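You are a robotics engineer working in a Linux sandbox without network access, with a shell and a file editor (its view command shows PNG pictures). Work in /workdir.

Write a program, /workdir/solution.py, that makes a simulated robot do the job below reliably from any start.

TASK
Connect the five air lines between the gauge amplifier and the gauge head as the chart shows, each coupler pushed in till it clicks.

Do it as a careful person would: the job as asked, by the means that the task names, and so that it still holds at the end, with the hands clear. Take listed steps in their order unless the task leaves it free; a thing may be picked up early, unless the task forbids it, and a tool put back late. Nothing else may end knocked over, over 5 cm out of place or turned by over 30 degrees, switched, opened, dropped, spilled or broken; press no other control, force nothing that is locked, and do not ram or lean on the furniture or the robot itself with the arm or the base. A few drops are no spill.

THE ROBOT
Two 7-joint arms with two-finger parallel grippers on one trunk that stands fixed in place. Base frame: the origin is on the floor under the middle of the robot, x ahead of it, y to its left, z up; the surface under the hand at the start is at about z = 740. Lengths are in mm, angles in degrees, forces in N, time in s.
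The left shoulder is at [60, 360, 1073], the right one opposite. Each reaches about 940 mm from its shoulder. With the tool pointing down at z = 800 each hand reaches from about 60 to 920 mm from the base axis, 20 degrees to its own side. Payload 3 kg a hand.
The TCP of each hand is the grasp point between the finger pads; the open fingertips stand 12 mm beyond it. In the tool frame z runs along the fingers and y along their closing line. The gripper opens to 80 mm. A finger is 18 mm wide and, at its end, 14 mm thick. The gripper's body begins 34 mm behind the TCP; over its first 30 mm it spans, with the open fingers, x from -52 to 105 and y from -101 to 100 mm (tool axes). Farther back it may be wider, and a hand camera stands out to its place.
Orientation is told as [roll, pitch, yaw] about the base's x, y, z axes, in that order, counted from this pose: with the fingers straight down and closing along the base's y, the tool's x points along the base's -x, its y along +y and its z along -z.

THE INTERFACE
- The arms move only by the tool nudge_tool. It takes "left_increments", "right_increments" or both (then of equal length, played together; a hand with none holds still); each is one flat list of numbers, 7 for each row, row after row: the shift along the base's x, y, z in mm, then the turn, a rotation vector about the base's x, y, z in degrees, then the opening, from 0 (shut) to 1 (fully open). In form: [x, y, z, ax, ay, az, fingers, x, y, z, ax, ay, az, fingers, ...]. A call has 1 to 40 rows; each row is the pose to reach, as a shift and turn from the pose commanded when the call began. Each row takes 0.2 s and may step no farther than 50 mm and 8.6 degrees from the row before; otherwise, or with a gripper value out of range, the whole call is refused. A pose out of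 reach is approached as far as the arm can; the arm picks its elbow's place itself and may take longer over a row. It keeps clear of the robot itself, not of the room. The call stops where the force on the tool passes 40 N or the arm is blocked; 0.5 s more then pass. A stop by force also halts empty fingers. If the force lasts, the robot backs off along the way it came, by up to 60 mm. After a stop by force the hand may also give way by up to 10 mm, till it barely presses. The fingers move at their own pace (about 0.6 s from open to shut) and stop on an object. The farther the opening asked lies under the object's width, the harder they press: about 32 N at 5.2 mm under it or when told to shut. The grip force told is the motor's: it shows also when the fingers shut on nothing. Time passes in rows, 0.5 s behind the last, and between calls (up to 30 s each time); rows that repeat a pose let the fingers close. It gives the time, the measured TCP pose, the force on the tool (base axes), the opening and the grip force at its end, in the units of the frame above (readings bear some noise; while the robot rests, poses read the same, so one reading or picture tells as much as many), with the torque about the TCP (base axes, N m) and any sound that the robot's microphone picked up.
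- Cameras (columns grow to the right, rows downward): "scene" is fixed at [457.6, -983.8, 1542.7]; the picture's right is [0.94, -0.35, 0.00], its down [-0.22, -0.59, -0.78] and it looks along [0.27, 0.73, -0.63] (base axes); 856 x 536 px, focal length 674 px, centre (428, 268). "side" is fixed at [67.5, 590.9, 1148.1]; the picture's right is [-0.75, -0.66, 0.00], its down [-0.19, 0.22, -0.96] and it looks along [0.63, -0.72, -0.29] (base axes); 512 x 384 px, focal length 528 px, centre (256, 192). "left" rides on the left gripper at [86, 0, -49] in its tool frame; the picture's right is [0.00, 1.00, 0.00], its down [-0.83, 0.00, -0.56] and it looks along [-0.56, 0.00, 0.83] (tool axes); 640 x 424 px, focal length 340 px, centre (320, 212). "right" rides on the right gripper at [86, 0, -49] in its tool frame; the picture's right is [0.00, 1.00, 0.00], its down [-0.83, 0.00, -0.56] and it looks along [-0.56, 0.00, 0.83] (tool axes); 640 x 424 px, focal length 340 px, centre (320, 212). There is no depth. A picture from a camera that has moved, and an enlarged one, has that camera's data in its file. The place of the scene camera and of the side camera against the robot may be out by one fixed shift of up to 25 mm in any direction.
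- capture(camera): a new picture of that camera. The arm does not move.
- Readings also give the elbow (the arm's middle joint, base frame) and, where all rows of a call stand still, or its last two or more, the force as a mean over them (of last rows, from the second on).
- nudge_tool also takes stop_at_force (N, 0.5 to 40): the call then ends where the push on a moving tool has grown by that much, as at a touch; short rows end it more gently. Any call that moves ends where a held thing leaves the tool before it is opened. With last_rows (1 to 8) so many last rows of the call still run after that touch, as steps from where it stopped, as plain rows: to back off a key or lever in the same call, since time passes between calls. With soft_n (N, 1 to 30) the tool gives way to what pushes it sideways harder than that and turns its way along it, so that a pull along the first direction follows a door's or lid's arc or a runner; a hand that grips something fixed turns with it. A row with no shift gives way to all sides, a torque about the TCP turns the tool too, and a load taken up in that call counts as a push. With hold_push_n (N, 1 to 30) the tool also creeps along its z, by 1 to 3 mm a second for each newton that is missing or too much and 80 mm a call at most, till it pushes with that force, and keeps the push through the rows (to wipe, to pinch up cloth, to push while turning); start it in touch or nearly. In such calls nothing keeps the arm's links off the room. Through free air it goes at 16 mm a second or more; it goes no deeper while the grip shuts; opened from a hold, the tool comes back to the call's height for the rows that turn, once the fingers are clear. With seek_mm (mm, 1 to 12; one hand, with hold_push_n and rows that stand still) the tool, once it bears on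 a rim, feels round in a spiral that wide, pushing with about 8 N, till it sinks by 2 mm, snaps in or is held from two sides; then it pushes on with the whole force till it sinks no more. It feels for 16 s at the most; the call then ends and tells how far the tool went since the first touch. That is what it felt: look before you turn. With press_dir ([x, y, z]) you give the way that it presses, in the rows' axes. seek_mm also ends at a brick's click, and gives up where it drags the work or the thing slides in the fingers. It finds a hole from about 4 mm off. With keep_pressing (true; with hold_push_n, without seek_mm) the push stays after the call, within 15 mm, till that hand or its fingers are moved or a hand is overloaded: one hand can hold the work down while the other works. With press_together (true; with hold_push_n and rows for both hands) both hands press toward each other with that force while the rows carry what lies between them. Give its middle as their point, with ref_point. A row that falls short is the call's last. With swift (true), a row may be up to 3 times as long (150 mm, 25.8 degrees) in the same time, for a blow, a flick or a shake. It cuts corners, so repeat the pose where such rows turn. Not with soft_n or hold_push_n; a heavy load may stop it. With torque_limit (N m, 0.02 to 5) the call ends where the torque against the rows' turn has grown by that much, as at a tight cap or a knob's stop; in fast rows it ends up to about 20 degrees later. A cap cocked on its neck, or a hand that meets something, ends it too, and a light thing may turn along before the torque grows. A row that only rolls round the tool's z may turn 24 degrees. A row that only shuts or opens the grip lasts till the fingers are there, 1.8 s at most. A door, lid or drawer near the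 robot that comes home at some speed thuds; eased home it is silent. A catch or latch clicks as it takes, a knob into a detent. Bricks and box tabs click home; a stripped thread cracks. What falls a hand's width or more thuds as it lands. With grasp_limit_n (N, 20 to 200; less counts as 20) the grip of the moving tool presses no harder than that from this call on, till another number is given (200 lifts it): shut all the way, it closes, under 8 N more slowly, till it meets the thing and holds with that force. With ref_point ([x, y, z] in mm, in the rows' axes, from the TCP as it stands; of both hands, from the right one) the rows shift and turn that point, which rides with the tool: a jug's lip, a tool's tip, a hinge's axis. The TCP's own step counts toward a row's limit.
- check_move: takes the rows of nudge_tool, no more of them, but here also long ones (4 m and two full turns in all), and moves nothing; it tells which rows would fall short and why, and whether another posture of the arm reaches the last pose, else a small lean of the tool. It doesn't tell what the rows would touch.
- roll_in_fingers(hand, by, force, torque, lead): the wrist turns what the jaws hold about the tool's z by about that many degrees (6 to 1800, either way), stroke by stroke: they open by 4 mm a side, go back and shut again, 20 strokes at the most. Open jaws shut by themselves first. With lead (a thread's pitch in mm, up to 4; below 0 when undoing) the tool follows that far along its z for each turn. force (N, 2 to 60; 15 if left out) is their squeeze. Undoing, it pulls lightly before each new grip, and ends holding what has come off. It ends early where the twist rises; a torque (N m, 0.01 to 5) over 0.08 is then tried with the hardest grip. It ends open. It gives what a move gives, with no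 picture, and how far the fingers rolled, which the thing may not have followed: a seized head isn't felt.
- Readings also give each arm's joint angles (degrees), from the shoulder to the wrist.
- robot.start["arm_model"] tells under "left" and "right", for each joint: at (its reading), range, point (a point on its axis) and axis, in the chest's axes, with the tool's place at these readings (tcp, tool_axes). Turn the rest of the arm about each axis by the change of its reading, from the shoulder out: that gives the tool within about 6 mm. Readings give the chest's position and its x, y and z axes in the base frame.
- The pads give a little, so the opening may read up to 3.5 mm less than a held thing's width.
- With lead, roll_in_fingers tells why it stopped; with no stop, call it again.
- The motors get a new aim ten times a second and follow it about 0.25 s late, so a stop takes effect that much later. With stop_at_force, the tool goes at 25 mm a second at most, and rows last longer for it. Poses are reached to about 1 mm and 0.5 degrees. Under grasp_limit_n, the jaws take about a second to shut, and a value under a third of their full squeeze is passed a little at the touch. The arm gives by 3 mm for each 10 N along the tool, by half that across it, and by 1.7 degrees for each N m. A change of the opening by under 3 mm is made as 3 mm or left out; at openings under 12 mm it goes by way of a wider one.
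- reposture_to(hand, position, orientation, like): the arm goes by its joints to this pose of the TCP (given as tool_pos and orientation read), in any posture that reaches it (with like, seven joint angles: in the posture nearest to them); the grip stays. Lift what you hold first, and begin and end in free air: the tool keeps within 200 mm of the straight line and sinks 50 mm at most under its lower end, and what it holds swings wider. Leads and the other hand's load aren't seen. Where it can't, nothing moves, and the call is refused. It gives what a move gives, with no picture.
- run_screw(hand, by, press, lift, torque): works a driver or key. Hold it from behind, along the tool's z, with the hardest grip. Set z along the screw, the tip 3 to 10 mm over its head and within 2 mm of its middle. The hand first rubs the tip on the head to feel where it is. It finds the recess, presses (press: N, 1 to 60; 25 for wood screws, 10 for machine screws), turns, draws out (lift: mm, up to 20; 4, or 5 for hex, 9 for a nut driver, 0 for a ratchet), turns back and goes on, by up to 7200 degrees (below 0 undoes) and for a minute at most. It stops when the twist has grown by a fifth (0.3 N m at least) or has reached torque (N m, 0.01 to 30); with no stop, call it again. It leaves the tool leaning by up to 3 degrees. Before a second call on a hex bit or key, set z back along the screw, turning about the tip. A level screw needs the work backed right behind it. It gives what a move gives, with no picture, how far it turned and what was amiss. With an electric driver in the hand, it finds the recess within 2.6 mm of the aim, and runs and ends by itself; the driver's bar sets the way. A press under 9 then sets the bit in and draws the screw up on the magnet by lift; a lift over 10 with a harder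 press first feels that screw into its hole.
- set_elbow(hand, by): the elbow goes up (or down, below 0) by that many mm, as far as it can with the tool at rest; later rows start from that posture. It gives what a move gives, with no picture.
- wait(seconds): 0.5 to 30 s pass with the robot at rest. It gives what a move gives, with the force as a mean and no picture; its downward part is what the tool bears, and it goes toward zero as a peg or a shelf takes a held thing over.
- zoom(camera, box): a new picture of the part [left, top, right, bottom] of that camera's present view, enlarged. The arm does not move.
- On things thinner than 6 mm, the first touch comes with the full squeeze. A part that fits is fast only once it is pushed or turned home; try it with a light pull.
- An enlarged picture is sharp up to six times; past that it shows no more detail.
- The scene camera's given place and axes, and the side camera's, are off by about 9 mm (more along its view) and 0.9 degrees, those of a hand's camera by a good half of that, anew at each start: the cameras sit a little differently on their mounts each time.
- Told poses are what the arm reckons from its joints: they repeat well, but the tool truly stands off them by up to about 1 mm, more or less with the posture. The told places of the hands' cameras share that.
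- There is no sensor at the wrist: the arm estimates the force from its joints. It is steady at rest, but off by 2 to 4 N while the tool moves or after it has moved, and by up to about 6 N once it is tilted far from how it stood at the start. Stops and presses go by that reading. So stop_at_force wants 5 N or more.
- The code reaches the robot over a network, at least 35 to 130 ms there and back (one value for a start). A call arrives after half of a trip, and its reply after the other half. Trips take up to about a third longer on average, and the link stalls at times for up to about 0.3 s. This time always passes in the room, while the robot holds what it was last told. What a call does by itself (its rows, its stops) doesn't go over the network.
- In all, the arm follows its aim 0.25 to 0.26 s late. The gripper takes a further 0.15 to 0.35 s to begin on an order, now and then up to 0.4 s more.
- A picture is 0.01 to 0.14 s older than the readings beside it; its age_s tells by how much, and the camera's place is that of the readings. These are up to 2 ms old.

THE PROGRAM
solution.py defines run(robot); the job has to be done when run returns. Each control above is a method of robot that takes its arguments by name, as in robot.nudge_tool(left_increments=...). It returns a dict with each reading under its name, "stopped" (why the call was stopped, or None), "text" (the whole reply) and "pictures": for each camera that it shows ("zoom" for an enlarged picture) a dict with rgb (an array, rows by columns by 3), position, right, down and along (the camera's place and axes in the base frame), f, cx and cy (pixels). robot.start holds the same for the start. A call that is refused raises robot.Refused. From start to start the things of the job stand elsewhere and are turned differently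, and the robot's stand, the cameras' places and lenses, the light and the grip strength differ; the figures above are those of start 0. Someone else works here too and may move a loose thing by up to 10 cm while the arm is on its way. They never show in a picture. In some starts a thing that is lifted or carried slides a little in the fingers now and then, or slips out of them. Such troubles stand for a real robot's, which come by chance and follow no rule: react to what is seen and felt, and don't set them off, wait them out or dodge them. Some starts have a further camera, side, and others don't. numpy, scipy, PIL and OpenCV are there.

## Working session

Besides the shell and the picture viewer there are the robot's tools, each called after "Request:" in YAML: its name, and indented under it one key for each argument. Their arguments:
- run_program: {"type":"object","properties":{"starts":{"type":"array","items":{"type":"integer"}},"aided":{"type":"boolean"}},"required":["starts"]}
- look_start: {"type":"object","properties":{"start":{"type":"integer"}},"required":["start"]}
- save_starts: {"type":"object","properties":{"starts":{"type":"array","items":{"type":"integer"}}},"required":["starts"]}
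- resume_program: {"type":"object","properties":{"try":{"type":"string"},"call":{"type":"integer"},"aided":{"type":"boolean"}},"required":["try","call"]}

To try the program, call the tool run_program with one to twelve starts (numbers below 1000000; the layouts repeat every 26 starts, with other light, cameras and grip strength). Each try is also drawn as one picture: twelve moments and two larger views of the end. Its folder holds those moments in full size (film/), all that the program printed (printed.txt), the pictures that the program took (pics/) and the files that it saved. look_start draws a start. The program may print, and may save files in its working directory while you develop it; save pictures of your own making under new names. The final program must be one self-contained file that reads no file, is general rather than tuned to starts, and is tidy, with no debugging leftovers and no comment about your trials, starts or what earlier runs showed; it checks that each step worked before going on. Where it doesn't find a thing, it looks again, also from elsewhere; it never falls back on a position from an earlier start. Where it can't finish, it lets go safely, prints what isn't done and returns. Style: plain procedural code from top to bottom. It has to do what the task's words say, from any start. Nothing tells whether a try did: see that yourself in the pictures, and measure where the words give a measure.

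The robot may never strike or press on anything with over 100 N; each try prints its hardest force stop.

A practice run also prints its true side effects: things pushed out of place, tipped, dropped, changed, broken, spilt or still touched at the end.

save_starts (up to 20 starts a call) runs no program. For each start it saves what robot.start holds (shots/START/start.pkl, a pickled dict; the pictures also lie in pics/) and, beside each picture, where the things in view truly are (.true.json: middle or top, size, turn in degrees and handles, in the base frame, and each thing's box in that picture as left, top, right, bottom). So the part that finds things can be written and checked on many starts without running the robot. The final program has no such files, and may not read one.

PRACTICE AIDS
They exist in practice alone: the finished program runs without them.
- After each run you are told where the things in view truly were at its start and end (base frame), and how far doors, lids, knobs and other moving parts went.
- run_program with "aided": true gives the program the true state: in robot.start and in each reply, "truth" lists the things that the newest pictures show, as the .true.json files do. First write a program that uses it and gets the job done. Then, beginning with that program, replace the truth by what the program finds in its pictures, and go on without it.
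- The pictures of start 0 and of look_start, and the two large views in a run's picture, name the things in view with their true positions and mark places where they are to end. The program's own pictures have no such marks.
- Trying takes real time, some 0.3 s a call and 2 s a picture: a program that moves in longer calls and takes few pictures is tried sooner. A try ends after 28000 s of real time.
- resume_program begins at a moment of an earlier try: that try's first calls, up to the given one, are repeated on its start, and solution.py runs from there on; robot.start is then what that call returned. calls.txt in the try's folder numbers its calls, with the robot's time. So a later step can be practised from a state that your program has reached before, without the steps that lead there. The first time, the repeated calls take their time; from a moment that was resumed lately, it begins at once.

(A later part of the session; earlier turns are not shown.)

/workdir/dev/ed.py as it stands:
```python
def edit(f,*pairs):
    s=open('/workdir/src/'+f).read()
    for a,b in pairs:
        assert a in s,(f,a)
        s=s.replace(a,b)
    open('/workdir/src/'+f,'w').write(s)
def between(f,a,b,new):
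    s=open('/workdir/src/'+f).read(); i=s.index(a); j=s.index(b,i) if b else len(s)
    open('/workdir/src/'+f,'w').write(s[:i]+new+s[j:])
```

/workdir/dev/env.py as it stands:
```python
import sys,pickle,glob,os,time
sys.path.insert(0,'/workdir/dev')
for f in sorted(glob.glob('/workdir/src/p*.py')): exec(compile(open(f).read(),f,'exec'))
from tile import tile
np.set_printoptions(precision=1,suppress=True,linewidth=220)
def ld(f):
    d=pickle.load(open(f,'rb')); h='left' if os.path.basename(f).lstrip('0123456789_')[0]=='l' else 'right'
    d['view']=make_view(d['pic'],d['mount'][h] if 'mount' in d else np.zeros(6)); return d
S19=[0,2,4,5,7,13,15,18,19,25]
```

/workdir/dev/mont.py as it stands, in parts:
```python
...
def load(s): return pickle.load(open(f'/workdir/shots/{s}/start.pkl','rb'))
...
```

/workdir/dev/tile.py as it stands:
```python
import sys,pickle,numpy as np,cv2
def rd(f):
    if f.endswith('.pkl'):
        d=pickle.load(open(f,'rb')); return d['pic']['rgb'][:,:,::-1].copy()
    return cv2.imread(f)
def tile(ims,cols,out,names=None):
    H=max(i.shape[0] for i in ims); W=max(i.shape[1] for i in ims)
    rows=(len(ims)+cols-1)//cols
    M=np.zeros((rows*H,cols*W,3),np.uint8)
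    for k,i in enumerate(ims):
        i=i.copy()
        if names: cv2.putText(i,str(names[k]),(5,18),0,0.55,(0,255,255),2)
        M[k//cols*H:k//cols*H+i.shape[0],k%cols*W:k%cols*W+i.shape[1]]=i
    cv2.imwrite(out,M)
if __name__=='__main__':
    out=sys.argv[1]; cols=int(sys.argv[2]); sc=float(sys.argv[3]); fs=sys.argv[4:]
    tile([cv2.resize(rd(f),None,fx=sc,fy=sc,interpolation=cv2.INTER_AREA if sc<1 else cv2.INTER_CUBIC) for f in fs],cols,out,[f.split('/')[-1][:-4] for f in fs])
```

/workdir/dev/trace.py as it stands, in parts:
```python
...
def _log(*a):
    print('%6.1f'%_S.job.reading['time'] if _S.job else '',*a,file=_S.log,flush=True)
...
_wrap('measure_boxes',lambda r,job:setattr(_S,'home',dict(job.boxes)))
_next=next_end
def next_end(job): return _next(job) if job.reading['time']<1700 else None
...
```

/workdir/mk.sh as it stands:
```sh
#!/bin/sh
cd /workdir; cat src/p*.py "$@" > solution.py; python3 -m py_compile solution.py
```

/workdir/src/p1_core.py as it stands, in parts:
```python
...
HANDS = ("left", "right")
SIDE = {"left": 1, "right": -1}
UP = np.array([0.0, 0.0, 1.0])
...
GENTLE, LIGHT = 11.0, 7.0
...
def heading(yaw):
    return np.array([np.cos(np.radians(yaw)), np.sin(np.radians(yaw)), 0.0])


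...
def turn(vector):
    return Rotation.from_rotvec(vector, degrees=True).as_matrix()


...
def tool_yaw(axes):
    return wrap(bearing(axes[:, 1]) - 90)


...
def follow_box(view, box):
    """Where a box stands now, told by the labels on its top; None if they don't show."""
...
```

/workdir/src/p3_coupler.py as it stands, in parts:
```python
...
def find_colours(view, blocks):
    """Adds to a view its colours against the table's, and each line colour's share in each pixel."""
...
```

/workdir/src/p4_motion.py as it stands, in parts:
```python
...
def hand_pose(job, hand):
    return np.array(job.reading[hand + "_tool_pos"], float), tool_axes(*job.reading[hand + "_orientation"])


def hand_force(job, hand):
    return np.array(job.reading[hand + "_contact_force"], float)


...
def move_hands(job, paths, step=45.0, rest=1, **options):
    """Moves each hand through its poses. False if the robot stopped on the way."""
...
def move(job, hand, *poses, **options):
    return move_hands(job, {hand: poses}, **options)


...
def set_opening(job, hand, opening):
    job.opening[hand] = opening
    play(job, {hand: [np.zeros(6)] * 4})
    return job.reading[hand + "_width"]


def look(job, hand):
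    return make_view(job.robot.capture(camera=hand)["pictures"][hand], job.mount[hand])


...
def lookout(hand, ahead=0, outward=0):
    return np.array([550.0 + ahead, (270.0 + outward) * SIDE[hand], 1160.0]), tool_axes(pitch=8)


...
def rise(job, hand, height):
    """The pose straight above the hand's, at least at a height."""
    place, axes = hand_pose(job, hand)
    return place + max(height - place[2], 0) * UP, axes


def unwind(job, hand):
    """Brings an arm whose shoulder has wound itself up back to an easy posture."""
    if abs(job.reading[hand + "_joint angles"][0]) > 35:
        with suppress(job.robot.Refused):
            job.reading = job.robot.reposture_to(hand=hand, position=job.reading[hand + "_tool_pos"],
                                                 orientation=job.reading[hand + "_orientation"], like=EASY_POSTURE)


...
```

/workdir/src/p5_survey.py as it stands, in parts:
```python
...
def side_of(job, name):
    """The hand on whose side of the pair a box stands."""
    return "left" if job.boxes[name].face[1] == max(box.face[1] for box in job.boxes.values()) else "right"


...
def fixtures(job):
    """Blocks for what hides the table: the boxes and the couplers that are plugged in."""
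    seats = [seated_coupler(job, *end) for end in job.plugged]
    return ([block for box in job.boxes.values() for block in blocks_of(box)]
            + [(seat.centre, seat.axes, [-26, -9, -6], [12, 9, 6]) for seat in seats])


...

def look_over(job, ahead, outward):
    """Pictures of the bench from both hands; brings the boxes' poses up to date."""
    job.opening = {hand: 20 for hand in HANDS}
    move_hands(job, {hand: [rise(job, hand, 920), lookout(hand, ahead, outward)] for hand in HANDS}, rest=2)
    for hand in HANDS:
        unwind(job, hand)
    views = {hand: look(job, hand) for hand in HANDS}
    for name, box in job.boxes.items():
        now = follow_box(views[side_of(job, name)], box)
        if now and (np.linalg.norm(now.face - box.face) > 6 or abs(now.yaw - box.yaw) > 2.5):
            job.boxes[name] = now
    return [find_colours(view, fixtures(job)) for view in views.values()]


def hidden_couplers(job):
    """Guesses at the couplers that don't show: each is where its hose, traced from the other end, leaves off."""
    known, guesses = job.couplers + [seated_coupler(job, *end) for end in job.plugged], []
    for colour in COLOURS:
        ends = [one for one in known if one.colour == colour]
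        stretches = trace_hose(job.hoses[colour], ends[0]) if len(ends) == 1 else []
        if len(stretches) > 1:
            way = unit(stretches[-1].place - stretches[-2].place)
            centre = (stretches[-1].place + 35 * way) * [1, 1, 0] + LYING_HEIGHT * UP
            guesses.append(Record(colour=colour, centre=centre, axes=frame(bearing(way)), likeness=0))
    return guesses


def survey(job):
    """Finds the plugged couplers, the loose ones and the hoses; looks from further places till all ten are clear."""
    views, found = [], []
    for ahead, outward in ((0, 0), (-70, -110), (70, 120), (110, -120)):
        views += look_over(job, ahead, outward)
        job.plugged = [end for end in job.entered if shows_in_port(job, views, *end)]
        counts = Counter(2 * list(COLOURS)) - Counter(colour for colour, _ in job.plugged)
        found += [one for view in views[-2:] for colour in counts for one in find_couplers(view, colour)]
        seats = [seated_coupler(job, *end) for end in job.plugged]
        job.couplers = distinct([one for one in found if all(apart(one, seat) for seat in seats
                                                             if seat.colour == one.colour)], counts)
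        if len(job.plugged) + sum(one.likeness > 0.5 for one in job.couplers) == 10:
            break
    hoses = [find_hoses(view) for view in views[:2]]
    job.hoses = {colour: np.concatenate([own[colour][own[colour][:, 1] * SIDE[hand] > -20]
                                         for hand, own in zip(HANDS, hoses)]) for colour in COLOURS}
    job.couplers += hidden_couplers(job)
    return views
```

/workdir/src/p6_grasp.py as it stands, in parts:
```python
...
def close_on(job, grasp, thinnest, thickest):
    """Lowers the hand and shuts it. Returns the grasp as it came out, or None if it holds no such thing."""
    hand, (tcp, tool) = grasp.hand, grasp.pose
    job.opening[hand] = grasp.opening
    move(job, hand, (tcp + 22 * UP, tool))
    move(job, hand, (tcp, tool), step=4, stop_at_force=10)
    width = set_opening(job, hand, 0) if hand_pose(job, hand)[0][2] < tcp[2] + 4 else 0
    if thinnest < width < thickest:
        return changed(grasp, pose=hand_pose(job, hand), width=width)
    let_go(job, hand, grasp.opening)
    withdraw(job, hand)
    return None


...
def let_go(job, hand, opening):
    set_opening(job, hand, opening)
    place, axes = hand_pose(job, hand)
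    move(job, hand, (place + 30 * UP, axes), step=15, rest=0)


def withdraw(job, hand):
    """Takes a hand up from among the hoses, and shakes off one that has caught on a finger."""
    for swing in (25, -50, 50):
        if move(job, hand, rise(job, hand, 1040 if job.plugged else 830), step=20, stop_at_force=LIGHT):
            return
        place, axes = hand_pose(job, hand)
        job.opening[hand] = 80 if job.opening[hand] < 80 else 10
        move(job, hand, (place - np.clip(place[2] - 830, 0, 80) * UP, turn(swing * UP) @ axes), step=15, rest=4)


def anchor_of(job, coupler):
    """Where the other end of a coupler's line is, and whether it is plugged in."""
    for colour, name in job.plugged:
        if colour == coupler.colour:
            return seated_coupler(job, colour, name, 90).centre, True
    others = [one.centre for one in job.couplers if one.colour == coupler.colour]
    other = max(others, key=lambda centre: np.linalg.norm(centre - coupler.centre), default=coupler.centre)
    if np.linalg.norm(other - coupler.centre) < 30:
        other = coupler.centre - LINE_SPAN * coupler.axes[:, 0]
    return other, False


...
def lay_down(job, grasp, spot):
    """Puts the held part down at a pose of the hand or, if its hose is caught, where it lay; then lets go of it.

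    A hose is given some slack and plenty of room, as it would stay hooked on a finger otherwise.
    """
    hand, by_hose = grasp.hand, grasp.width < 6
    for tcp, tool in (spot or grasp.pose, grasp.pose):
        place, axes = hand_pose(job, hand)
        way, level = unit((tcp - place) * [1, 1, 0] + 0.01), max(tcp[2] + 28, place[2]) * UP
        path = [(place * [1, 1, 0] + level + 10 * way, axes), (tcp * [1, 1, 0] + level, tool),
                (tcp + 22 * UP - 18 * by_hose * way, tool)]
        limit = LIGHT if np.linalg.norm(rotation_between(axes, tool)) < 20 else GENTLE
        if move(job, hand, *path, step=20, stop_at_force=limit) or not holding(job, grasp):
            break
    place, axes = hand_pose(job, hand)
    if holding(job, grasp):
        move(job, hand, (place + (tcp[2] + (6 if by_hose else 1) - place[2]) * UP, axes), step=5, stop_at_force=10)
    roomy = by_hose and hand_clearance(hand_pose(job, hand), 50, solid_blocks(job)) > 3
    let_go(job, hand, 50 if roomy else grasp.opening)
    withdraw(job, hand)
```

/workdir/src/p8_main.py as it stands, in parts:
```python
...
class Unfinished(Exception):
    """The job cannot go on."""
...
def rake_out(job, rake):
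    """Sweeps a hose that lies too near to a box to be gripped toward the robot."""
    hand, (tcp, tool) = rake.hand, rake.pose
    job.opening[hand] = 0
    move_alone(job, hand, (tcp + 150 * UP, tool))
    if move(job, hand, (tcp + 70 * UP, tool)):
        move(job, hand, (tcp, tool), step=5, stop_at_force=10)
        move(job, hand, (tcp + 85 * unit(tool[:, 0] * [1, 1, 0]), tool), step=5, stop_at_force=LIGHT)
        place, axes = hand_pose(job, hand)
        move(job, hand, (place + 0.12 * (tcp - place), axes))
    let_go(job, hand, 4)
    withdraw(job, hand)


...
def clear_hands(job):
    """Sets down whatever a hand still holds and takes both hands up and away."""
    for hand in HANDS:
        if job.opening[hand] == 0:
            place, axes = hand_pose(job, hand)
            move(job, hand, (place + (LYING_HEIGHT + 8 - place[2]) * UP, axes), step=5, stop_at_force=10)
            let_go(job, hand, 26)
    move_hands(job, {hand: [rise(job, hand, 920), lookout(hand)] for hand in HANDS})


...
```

View /workdir/dev/v/s1.png

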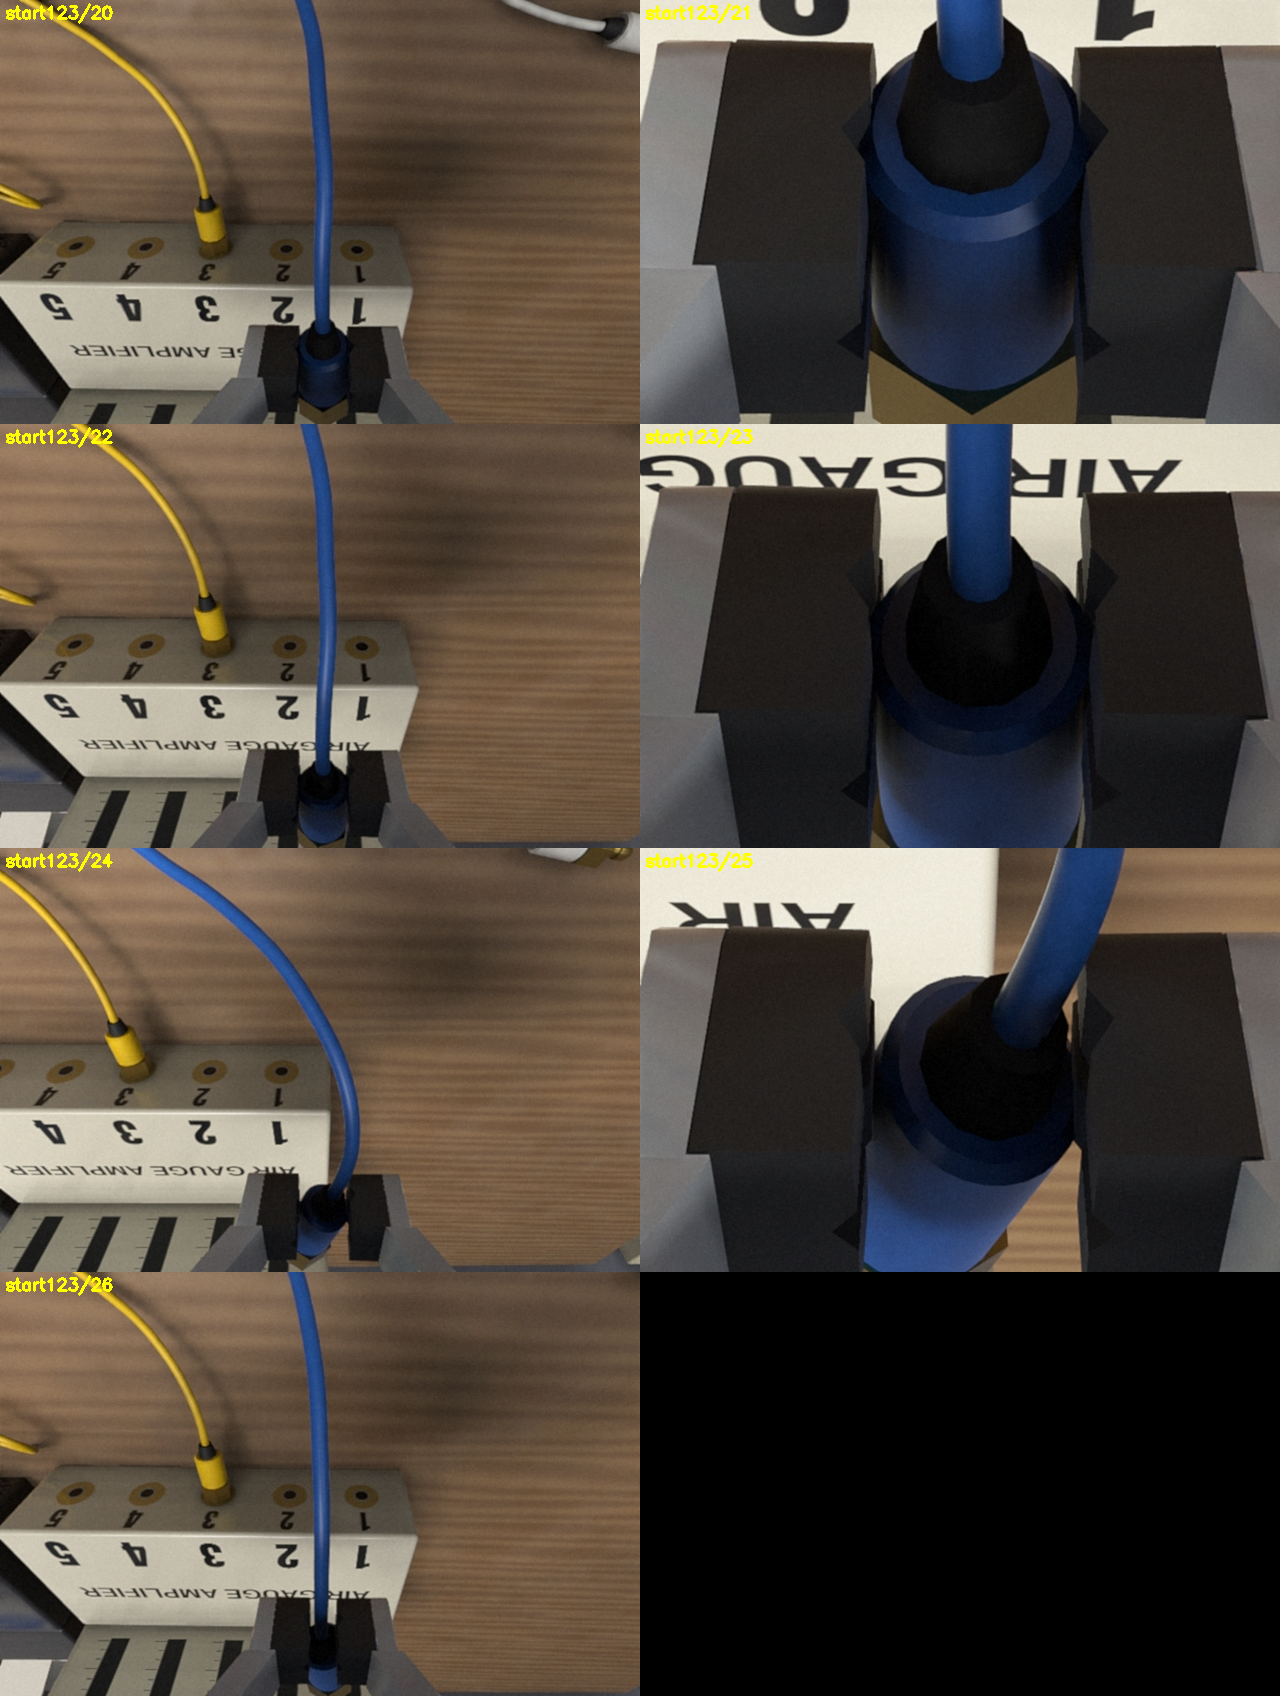

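```bash
cd /workdir && cat > dev/x_hook.py <<'E'

np.set_printoptions(precision=1,suppress=True)
def say(job,tag,h='left'):
    p,a=hand_pose(job,h); print(tag,p,job.reading[h+'_orientation'],'F',hand_force(job,h),'tool',hand_force(job,h)@a,job.reading[h+'_width'],str(job.reading['stopped'])[:40])
def shot(job,tag,h='left'):
    cv2.imwrite('h_%s.png'%tag,look(job,h).rgb[...,::-1])
def run(robot):
    job = Record(robot=robot, reading=robot.start, opening={'left':0,'right':20}, snaps=0, mount={hand: np.zeros(6) for hand in HANDS})
    h='left'
    let_go(job,h,24); say(job,'let'); shot(job,'0')
    move(job,h,rise(job,h,1040),step=20,stop_at_force=LIGHT); say(job,'rise'); shot(job,'1')
    print(job.reading['text'][:600])
    p,a=hand_pose(job,h)
    move(job,h,(p-30*UP,a)); set_opening(job,h,80); say(job,'open'); shot(job,'2')
    r=move(job,h,rise(job,h,1040),step=20,stop_at_force=LIGHT); say(job,'rise'); shot(job,'3')
    if r: return
    p,a=hand_pose(job,h)
    move(job,h,(p-70*UP,a)); shot(job,'4')
    move(job,h,(p-70*UP-100*a[:,1],a),step=20,stop_at_force=LIGHT); say(job,'aside'); shot(job,'5')
    r=move(job,h,rise(job,h,1040),step=20,stop_at_force=LIGHT); say(job,'rise'); shot(job,'6')
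    if r: return
    p,a=hand_pose(job,h)
    move(job,h,(p-70*UP,a),(p-70*UP,turn(-40*a[:,0])@a)); say(job,'roll'); shot(job,'7')
    r=move(job,h,rise(job,h,1040),step=20,stop_at_force=LIGHT); say(job,'rise'); shot(job,'8')
E
./mk.sh dev/x_hook.py
```

```text
(no output)
```

Request:
resume_program:
  try: "028_start115"
  call: 238
  aided: true

```text
start 115: the program ran to its end; ended at 485 s after 16 calls; force stops 0; side effects: none; picture: runs/029_start115/film.png
truly, at the start (base frame, mm): blue air line middle [683.0, -80.0, 744.0]; blue coupler middle [630.0, 193.0, 747.0], turned -170.0 degrees; blue coupler middle [728.0, -353.0, 747.0], turned -179.0 degrees; red air line middle [496.0, -79.0, 743.0]; red coupler middle [487.0, 199.0, 747.0], turned -178.0 degrees; red coupler middle [505.0, -357.0, 747.0], turned -178.0 degrees; yellow air line middle [724.0, 81.0, 744.0]; yellow coupler middle [766.0, 355.0, 747.0], turned 162.0 degrees; yellow coupler middle [681.0, -193.0, 748.0], turned 164.0 degrees; green air line middle [531.0, 68.0, 743.0]; green coupler middle [530.0, 346.0, 747.0], turned -180.0 degrees; green coupler middle [533.0, -210.0, 747.0], turned -180.0 degrees; white air line middle [686.0, -94.0, 743.0]; white coupler middle [724.0, 180.0, 747.0], turned 173.0 degrees; white coupler middle [651.0, -367.0, 747.0], turned 179.0 degrees; gauge head middle [809.0, -134.0, 795.0], turned -85.0 degrees
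truly, at the end (base frame, mm): blue air line middle [612.0, 38.0, 753.0]; blue coupler middle [743.0, 219.0, 768.0], turned 90.0 degrees; blue coupler middle [712.0, -141.0, 768.0], turned -86.0 degrees; red air line middle [476.0, -80.0, 743.0]; red coupler middle [487.0, 197.0, 748.0], turned -180.0 degrees; red coupler middle [505.0, -353.0, 748.0], turned -165.0 degrees; yellow air line middle [634.0, 88.0, 793.0]; yellow coupler middle [741.0, 131.0, 769.0], turned 88.0 degrees; yellow coupler middle [705.0, -53.0, 768.0], turned -86.0 degrees; green air line middle [524.0, 68.0, 743.0]; green coupler middle [530.0, 346.0, 747.0], turned 179.0 degrees; green coupler middle [533.0, -210.0, 747.0], turned -179.0 degrees; white air line middle [614.0, -102.0, 743.0]; white coupler middle [622.0, 172.0, 748.0], turned -170.0 degrees; white coupler middle [649.0, -367.0, 748.0], turned -154.0 degrees; gauge amplifier middle [829.0, 130.0, 820.0], turned -91.0 degrees
let [733.1 218.4 806.7] [0.3, -7.6, 0.2] F [ 1.4  1.7 -1. ] tool [-1.3  1.7  1.2] 24.4 None
rise [732.7 217.1 907.1] [0.6, -7.3, -0.1] F [ 2.1 -0.7 -2. ] tool [-1.8 -0.7  2.2] 24.6 stopped in row 6 (left hand): the force 
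time: 464.9
left_tool_pos: [732.7, 217.1, 907.1]
left_orientation: [0.6, -7.3, -0.1]
left_contact_force: [2.1, -0.7, -2.0]
left_wrist_torque: [-0.1, 0.45, 0.05]
left_width: 24.6
left_finger_force: 0.8
left_joint angles: [20.2, 31.8, -8.8, 100.8, 3.6, 40.8, 10.3]
left_elbow: [285.9, 290.1, 1298.1]
right_tool_pos: [500.1, -450.3, 1119.0]
right_orientation: [0.0, 8.1, 0.1]
right_contact_force: [-1.2, -2.8, -1.5]
right_wrist_torque: [0.33, -0.09, 0.05]
right_width: 19.7
right_finger_force: 0.1
right_joint angles: [7.1, -14.8, -16.5, 125.5, -5.6, 76.8, -7.1]
right_elbow: [58.8, -384.0, 1399.1]
left
open [733.1 218.3 877.6] [0.1, -7.4, 0.0] F [ 1.8  1.1 -1.2] tool [-1.6  1.1  1.4] 80.0 None
rise [733.1 217.6 921.6] [0.3, -7.5, -0.1] F [ 0.6 -0.5 -0.3] tool [-0.6 -0.5  0.4] 80.0 stopped in row 3 (left hand): the force 
aside [733.  117.9 851. ] [0.2, -7.4, 0.0] F [ 0.4  1.8 -1.2] tool [-0.2  1.8  1.2] 80.0 None
rise [ 732.5  118.  1040. ] [0.1, -7.4, 0.0] F [ 1.6 -0.5  0. ] tool [-1.6 -0.5  0.2] 80.0 None
```

```bash
cd /workdir && ls runs/029_start115 && python3 - <<'E'
import cv2,numpy as np
R='runs/029_start115/'
ims=[cv2.resize(cv2.imread(R+'h_%d.png'%n),(480,318)) for n in range(7)]
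ims+=[ims[0]*0]*2
cv2.imwrite('dev/v/s1.png',np.vstack([np.hstack(ims[i:i+3]) for i in (0,3,6)]))
E
```

```text
calls.txt
film
film.png
h_0.png
h_1.png
h_2.png
h_3.png
h_4.png
h_5.png
h_6.png
pics
printed.txt
solution.py
```

View /workdir/dev/v/s1.png

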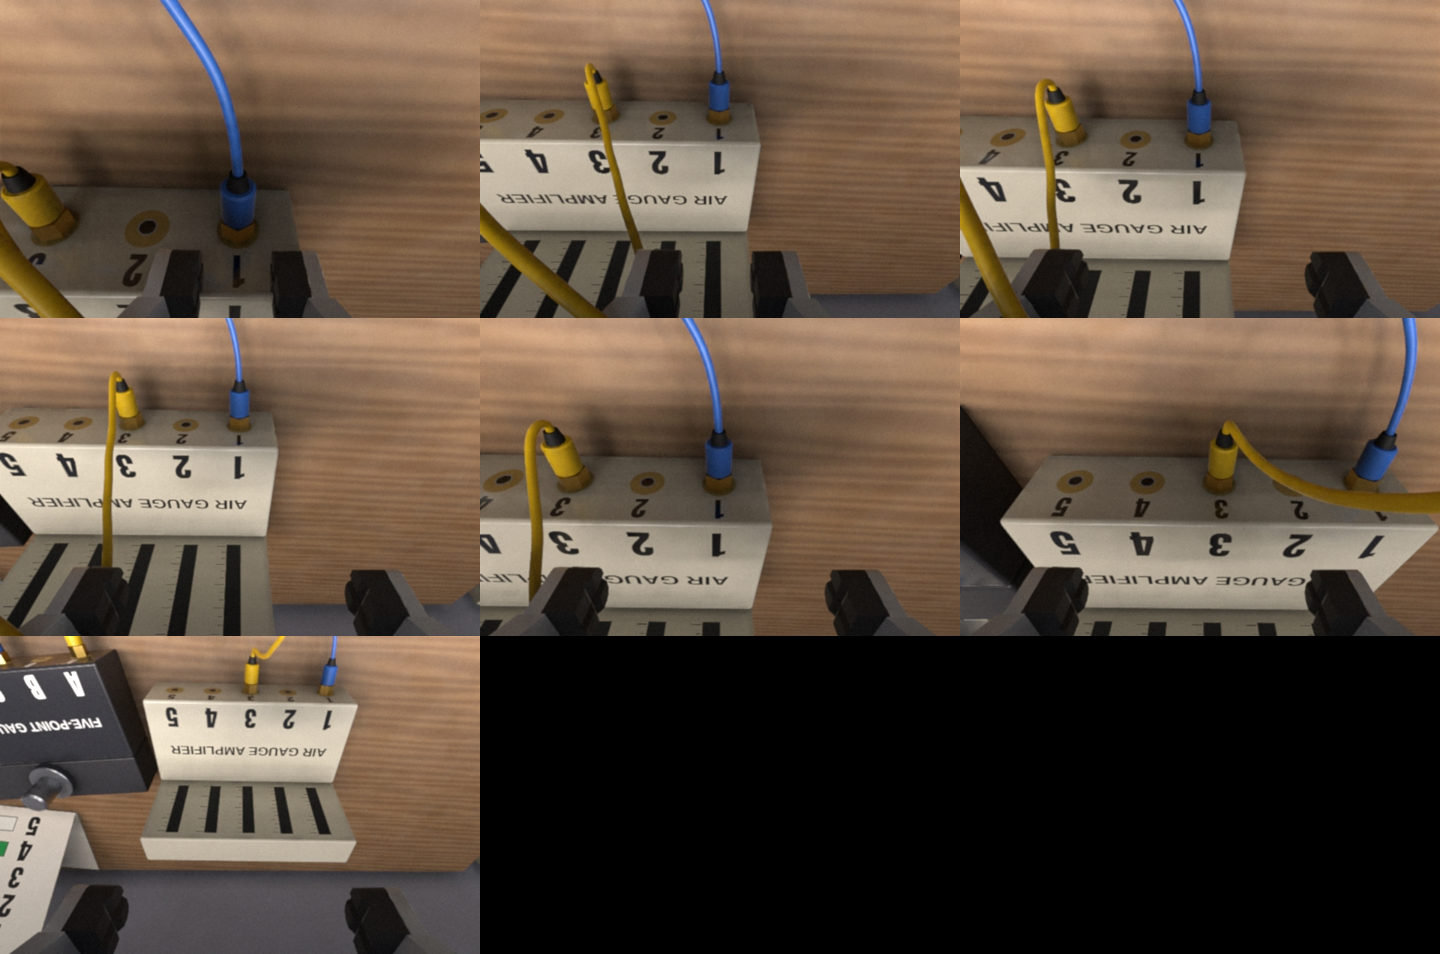

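```bash
cd /workdir/dev && cat > fb.py <<'E'
from env import *
tot=0;bad=[]
for f in sorted(glob.glob('/workdir/runs/028_*/*survey.pkl')):
    d=pickle.load(open(f,'rb')); job=Record(**d['job'])
    for name,box in job.boxes.items():
        k=HANDS.index(side_of(job,name))
        ok=[follow_box(v,box) is not None for v in d['views'][k::2]]
        tot+=1
        if not all(ok): bad.append((f[18:],name[0],ok))
print(tot,len(bad))
for b in bad:
    if 'start115' not in b[0]: print(b)
print([ (b[0][9:12],b[1],any(b[2])) for b in bad if 'start115' in b[0]])
E
python3 fb.py
cat > ds.py <<'E'
from env import *
# jumps of things between a survey and the look that follows it, when nothing was touched
for r in sorted(glob.glob('/workdir/runs/02[3-8]_*')):
    prev=None
    for f in sorted(glob.glob(r+'/*.pkl')):
        if 'survey' not in f and 'fit' not in f: prev=None; continue
        d=pickle.load(open(f,'rb'))
        T=d['truth'] or []
        if prev is not None and 'fit' in f:
            for t in T:
                same=[u for u in prev if u['name']==t['name']]
                need=2 if 'coupler' in t['name'] else 1
                if len(same)==need and 'line' not in t['name']:
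                    j=min(np.linalg.norm(np.array(u['centre'])-t['centre']) for u in same)
                    if j>8: print(f[14:],t['name'],round(j))
        prev=T
E
python3 ds.py
```

```text
382 51
('start123/012_survey.pkl', 'g', [True, False])
[('039', 'a', False), ('040', 'a', False), ('041', 'a', False), ('041', 'g', True), ('042', 'a', False), ('043', 'a', False), ('045', 'a', False), ('046', 'a', False), ('048', 'a', False), ('048', 'g', True), ('049', 'a', False), ('050', 'a', False), ('055', 'a', False), ('056', 'a', False), ('056', 'g', True), ('057', 'a', False), ('058', 'a', False), ('059', 'a', False), ('060', 'a', False), ('061', 'a', False), ('062', 'a', False), ('063', 'a', False), ('068', 'a', False), ('069', 'a', False), ('070', 'a', False), ('070', 'g', True), ('071', 'a', False), ('072', 'a', False), ('073', 'a', False), ('073', 'g', True), ('075', 'a', False), ('076', 'a', False), ('078', 'a', False), ('079', 'a', False), ('081', 'a', False), ('082', 'a', False), ('083', 'a', False), ('084', 'a', False), ('085', 'a', False), ('086', 'a', False), ('091', 'a', False), ('094', 'a', False), ('097', 'a', False), ('100', 'a', False), ('100', 'g', True), ('103', 'a', False), ('106', 'a', False), ('109', 'a', False), ('112', 'a', False), ('112', 'g', True)]
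023_start39/030_fit1.pkl white coupler 56
023_start39/031_fit2.pkl white coupler 35
026_start85/006_fit1.pkl yellow coupler 23
026_start85/007_fit2.pkl yellow coupler 17
```

```bash
cd /workdir && python3 - <<'E'
exec(open('/workdir/dev/ed.py').read())
between('p6_grasp.py','def withdraw(','def anchor_of(','')
edit('p6_grasp.py',('''    let_go(job, hand, grasp.opening)
    withdraw(job, hand)
''','''    let_go(job, hand, grasp.opening)
'''),('''else grasp.opening)
    withdraw(job, hand)
''','''else grasp.opening)
'''))
edit('p8_main.py',('''    let_go(job, hand, 4)
    withdraw(job, hand)
''','''    let_go(job, hand, 4)
'''),('''            let_go(job, hand, 26)
    move_hands''','''            let_go(job, hand, 26)
        withdraw(job, hand)
    move_hands'''))
edit('p4_motion.py',('''def unwind(''','''def withdraw(job, hand):
    """Takes a hand up from among the hoses. One that has caught on a finger is slackened and slipped off sideways."""
    height = 1040 if job.entered else 830
    for reach, swing in ((100, 0), (-200, 0), (100, 60), (100, 0), (-200, 0), (100, -120), (100, 0), (-200, 0)):
        if hand_pose(job, hand)[0][2] > height - 5 or move(job, hand, rise(job, hand, height), step=20,
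                                                          stop_at_force=LIGHT):
            return
        place, axes = hand_pose(job, hand)
        low = place - np.clip(place[2] - 845, 0, 70) * UP
        inward = heading(tool_yaw(axes) + 90) * np.copysign(1, -SIDE[hand] * axes[1, 1])
        job.opening[hand] = 80 if low[2] > 820 else 26
        move(job, hand, (low, axes), (low + reach * inward, turn(swing * UP) @ axes), step=20, stop_at_force=LIGHT)


def unwind('''))
between('p5_survey.py','def look_over(','def hidden_couplers(','''def look_over(job, ahead, outward):
    """Pictures of the bench from both hands, and the boxes that show in them; brings their poses up to date."""
    for hand in HANDS:
        withdraw(job, hand)
    job.opening = {hand: 20 for hand in HANDS}
    move_hands(job, {hand: [rise(job, hand, 920), lookout(hand, ahead, outward)] for hand in HANDS}, rest=2)
    for hand in HANDS:
        unwind(job, hand)
    views = {hand: look(job, hand) for hand in HANDS}
    shown = {name: follow_box(views[side_of(job, name)], box) for name, box in job.boxes.items()}
    for name, now in shown.items():
        if now and (np.linalg.norm(now.face - job.boxes[name].face) > 6 or abs(now.yaw - job.boxes[name].yaw) > 2.5):
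            job.boxes[name] = now
    return [find_colours(view, fixtures(job)) for view in views.values()], {name for name in shown if shown[name]}


''')
edit('p5_survey.py',('''    views, found = [], []
    for ahead, outward in ((0, 0), (-70, -110), (70, 120), (110, -120)):
        views += look_over(job, ahead, outward)
''','''    views, found, lost = [], [], set(job.boxes)
    for ahead, outward in ((0, 0), (-70, -110), (70, 120), (110, -120)):
        pair, shown = look_over(job, ahead, outward)
        views, lost = views + pair, lost - shown
'''),('for view in views[-2:] for colour','for view in pair for colour'),
('''        if len(job.plugged) + sum(one.likeness > 0.5 for one in job.couplers) == 10:
            break
''','''        if not lost and len(job.plugged) + sum(one.likeness > 0.5 for one in job.couplers) == 10:
            break
    if lost:
        raise Unfinished(f"the {lost.pop()} can no longer be made out")
'''))
E
cat > dev/x_hook.py <<'E'

def run(robot):
    job = Record(robot=robot, reading=robot.start, opening={'left':0,'right':20}, snaps=0, mount={hand: np.zeros(6) for hand in HANDS},entered={1:1})
    h='left'
    let_go(job,h,24)
    withdraw(job,h)
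    print(hand_pose(job,h)[0],job.reading['time'])
    move(job,h,lookout(h)); look(job,h)
E
./mk.sh dev/x_hook.py; python3 dev/undef.py | grep -v unused
```

```text
long [] 1508
```

Request:
resume_program:
  try: "028_start115"
  call: 238
  aided: true

```text
start 115: the program ran to its end; ended at 483 s after 7 calls; force stops 0; side effects: none; picture: runs/030_start115/film.png
truly, at the start (base frame, mm): blue air line middle [683.0, -80.0, 744.0]; blue coupler middle [630.0, 193.0, 747.0], turned -170.0 degrees; blue coupler middle [728.0, -353.0, 747.0], turned -179.0 degrees; red air line middle [496.0, -79.0, 743.0]; red coupler middle [487.0, 199.0, 747.0], turned -178.0 degrees; red coupler middle [505.0, -357.0, 747.0], turned -178.0 degrees; yellow air line middle [724.0, 81.0, 744.0]; yellow coupler middle [766.0, 355.0, 747.0], turned 162.0 degrees; yellow coupler middle [681.0, -193.0, 748.0], turned 164.0 degrees; green air line middle [531.0, 68.0, 743.0]; green coupler middle [530.0, 346.0, 747.0], turned -180.0 degrees; green coupler middle [533.0, -210.0, 747.0], turned -180.0 degrees; white air line middle [686.0, -94.0, 743.0]; white coupler middle [724.0, 180.0, 747.0], turned 173.0 degrees; white coupler middle [651.0, -367.0, 747.0], turned 179.0 degrees; gauge head middle [809.0, -134.0, 795.0], turned -85.0 degrees
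truly, at the end (base frame, mm): blue air line middle [612.0, 39.0, 753.0]; blue coupler middle [743.0, 219.0, 768.0], turned 90.0 degrees; blue coupler middle [712.0, -141.0, 768.0], turned -86.0 degrees; red air line middle [476.0, -80.0, 743.0]; red coupler middle [487.0, 197.0, 748.0], turned -180.0 degrees; red coupler middle [505.0, -353.0, 748.0], turned -165.0 degrees; yellow air line middle [642.0, 87.0, 794.0]; yellow coupler middle [741.0, 132.0, 769.0], turned 88.0 degrees; yellow coupler middle [705.0, -53.0, 768.0], turned -86.0 degrees; green air line middle [524.0, 68.0, 743.0]; green coupler middle [530.0, 346.0, 747.0], turned 179.0 degrees; green coupler middle [533.0, -210.0, 747.0], turned -179.0 degrees; white air line middle [614.0, -102.0, 743.0]; white coupler middle [622.0, 172.0, 748.0], turned -170.0 degrees; white coupler middle [649.0, -367.0, 748.0], turned -154.0 degrees
[ 732.9  118.  1040.7] 480.5
```

```bash
cd /workdir && python3 - <<'E'
s=open('dev/trace.py').read()
if "'withdraw'" not in s:
    s=s.replace("_next=next_end","""_wd=withdraw
def withdraw(job,hand):
    n=job.robot.calls; _wd(job,hand)
    if job.robot.calls-n>1: _log(' SHAKEN',hand,job.robot.calls-n,hand_pose(job,hand)[0])
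_next=next_end""")
    open('dev/trace.py','w').write(s)
E
./mk.sh dev/trace.py
```

```text
(no output)
```

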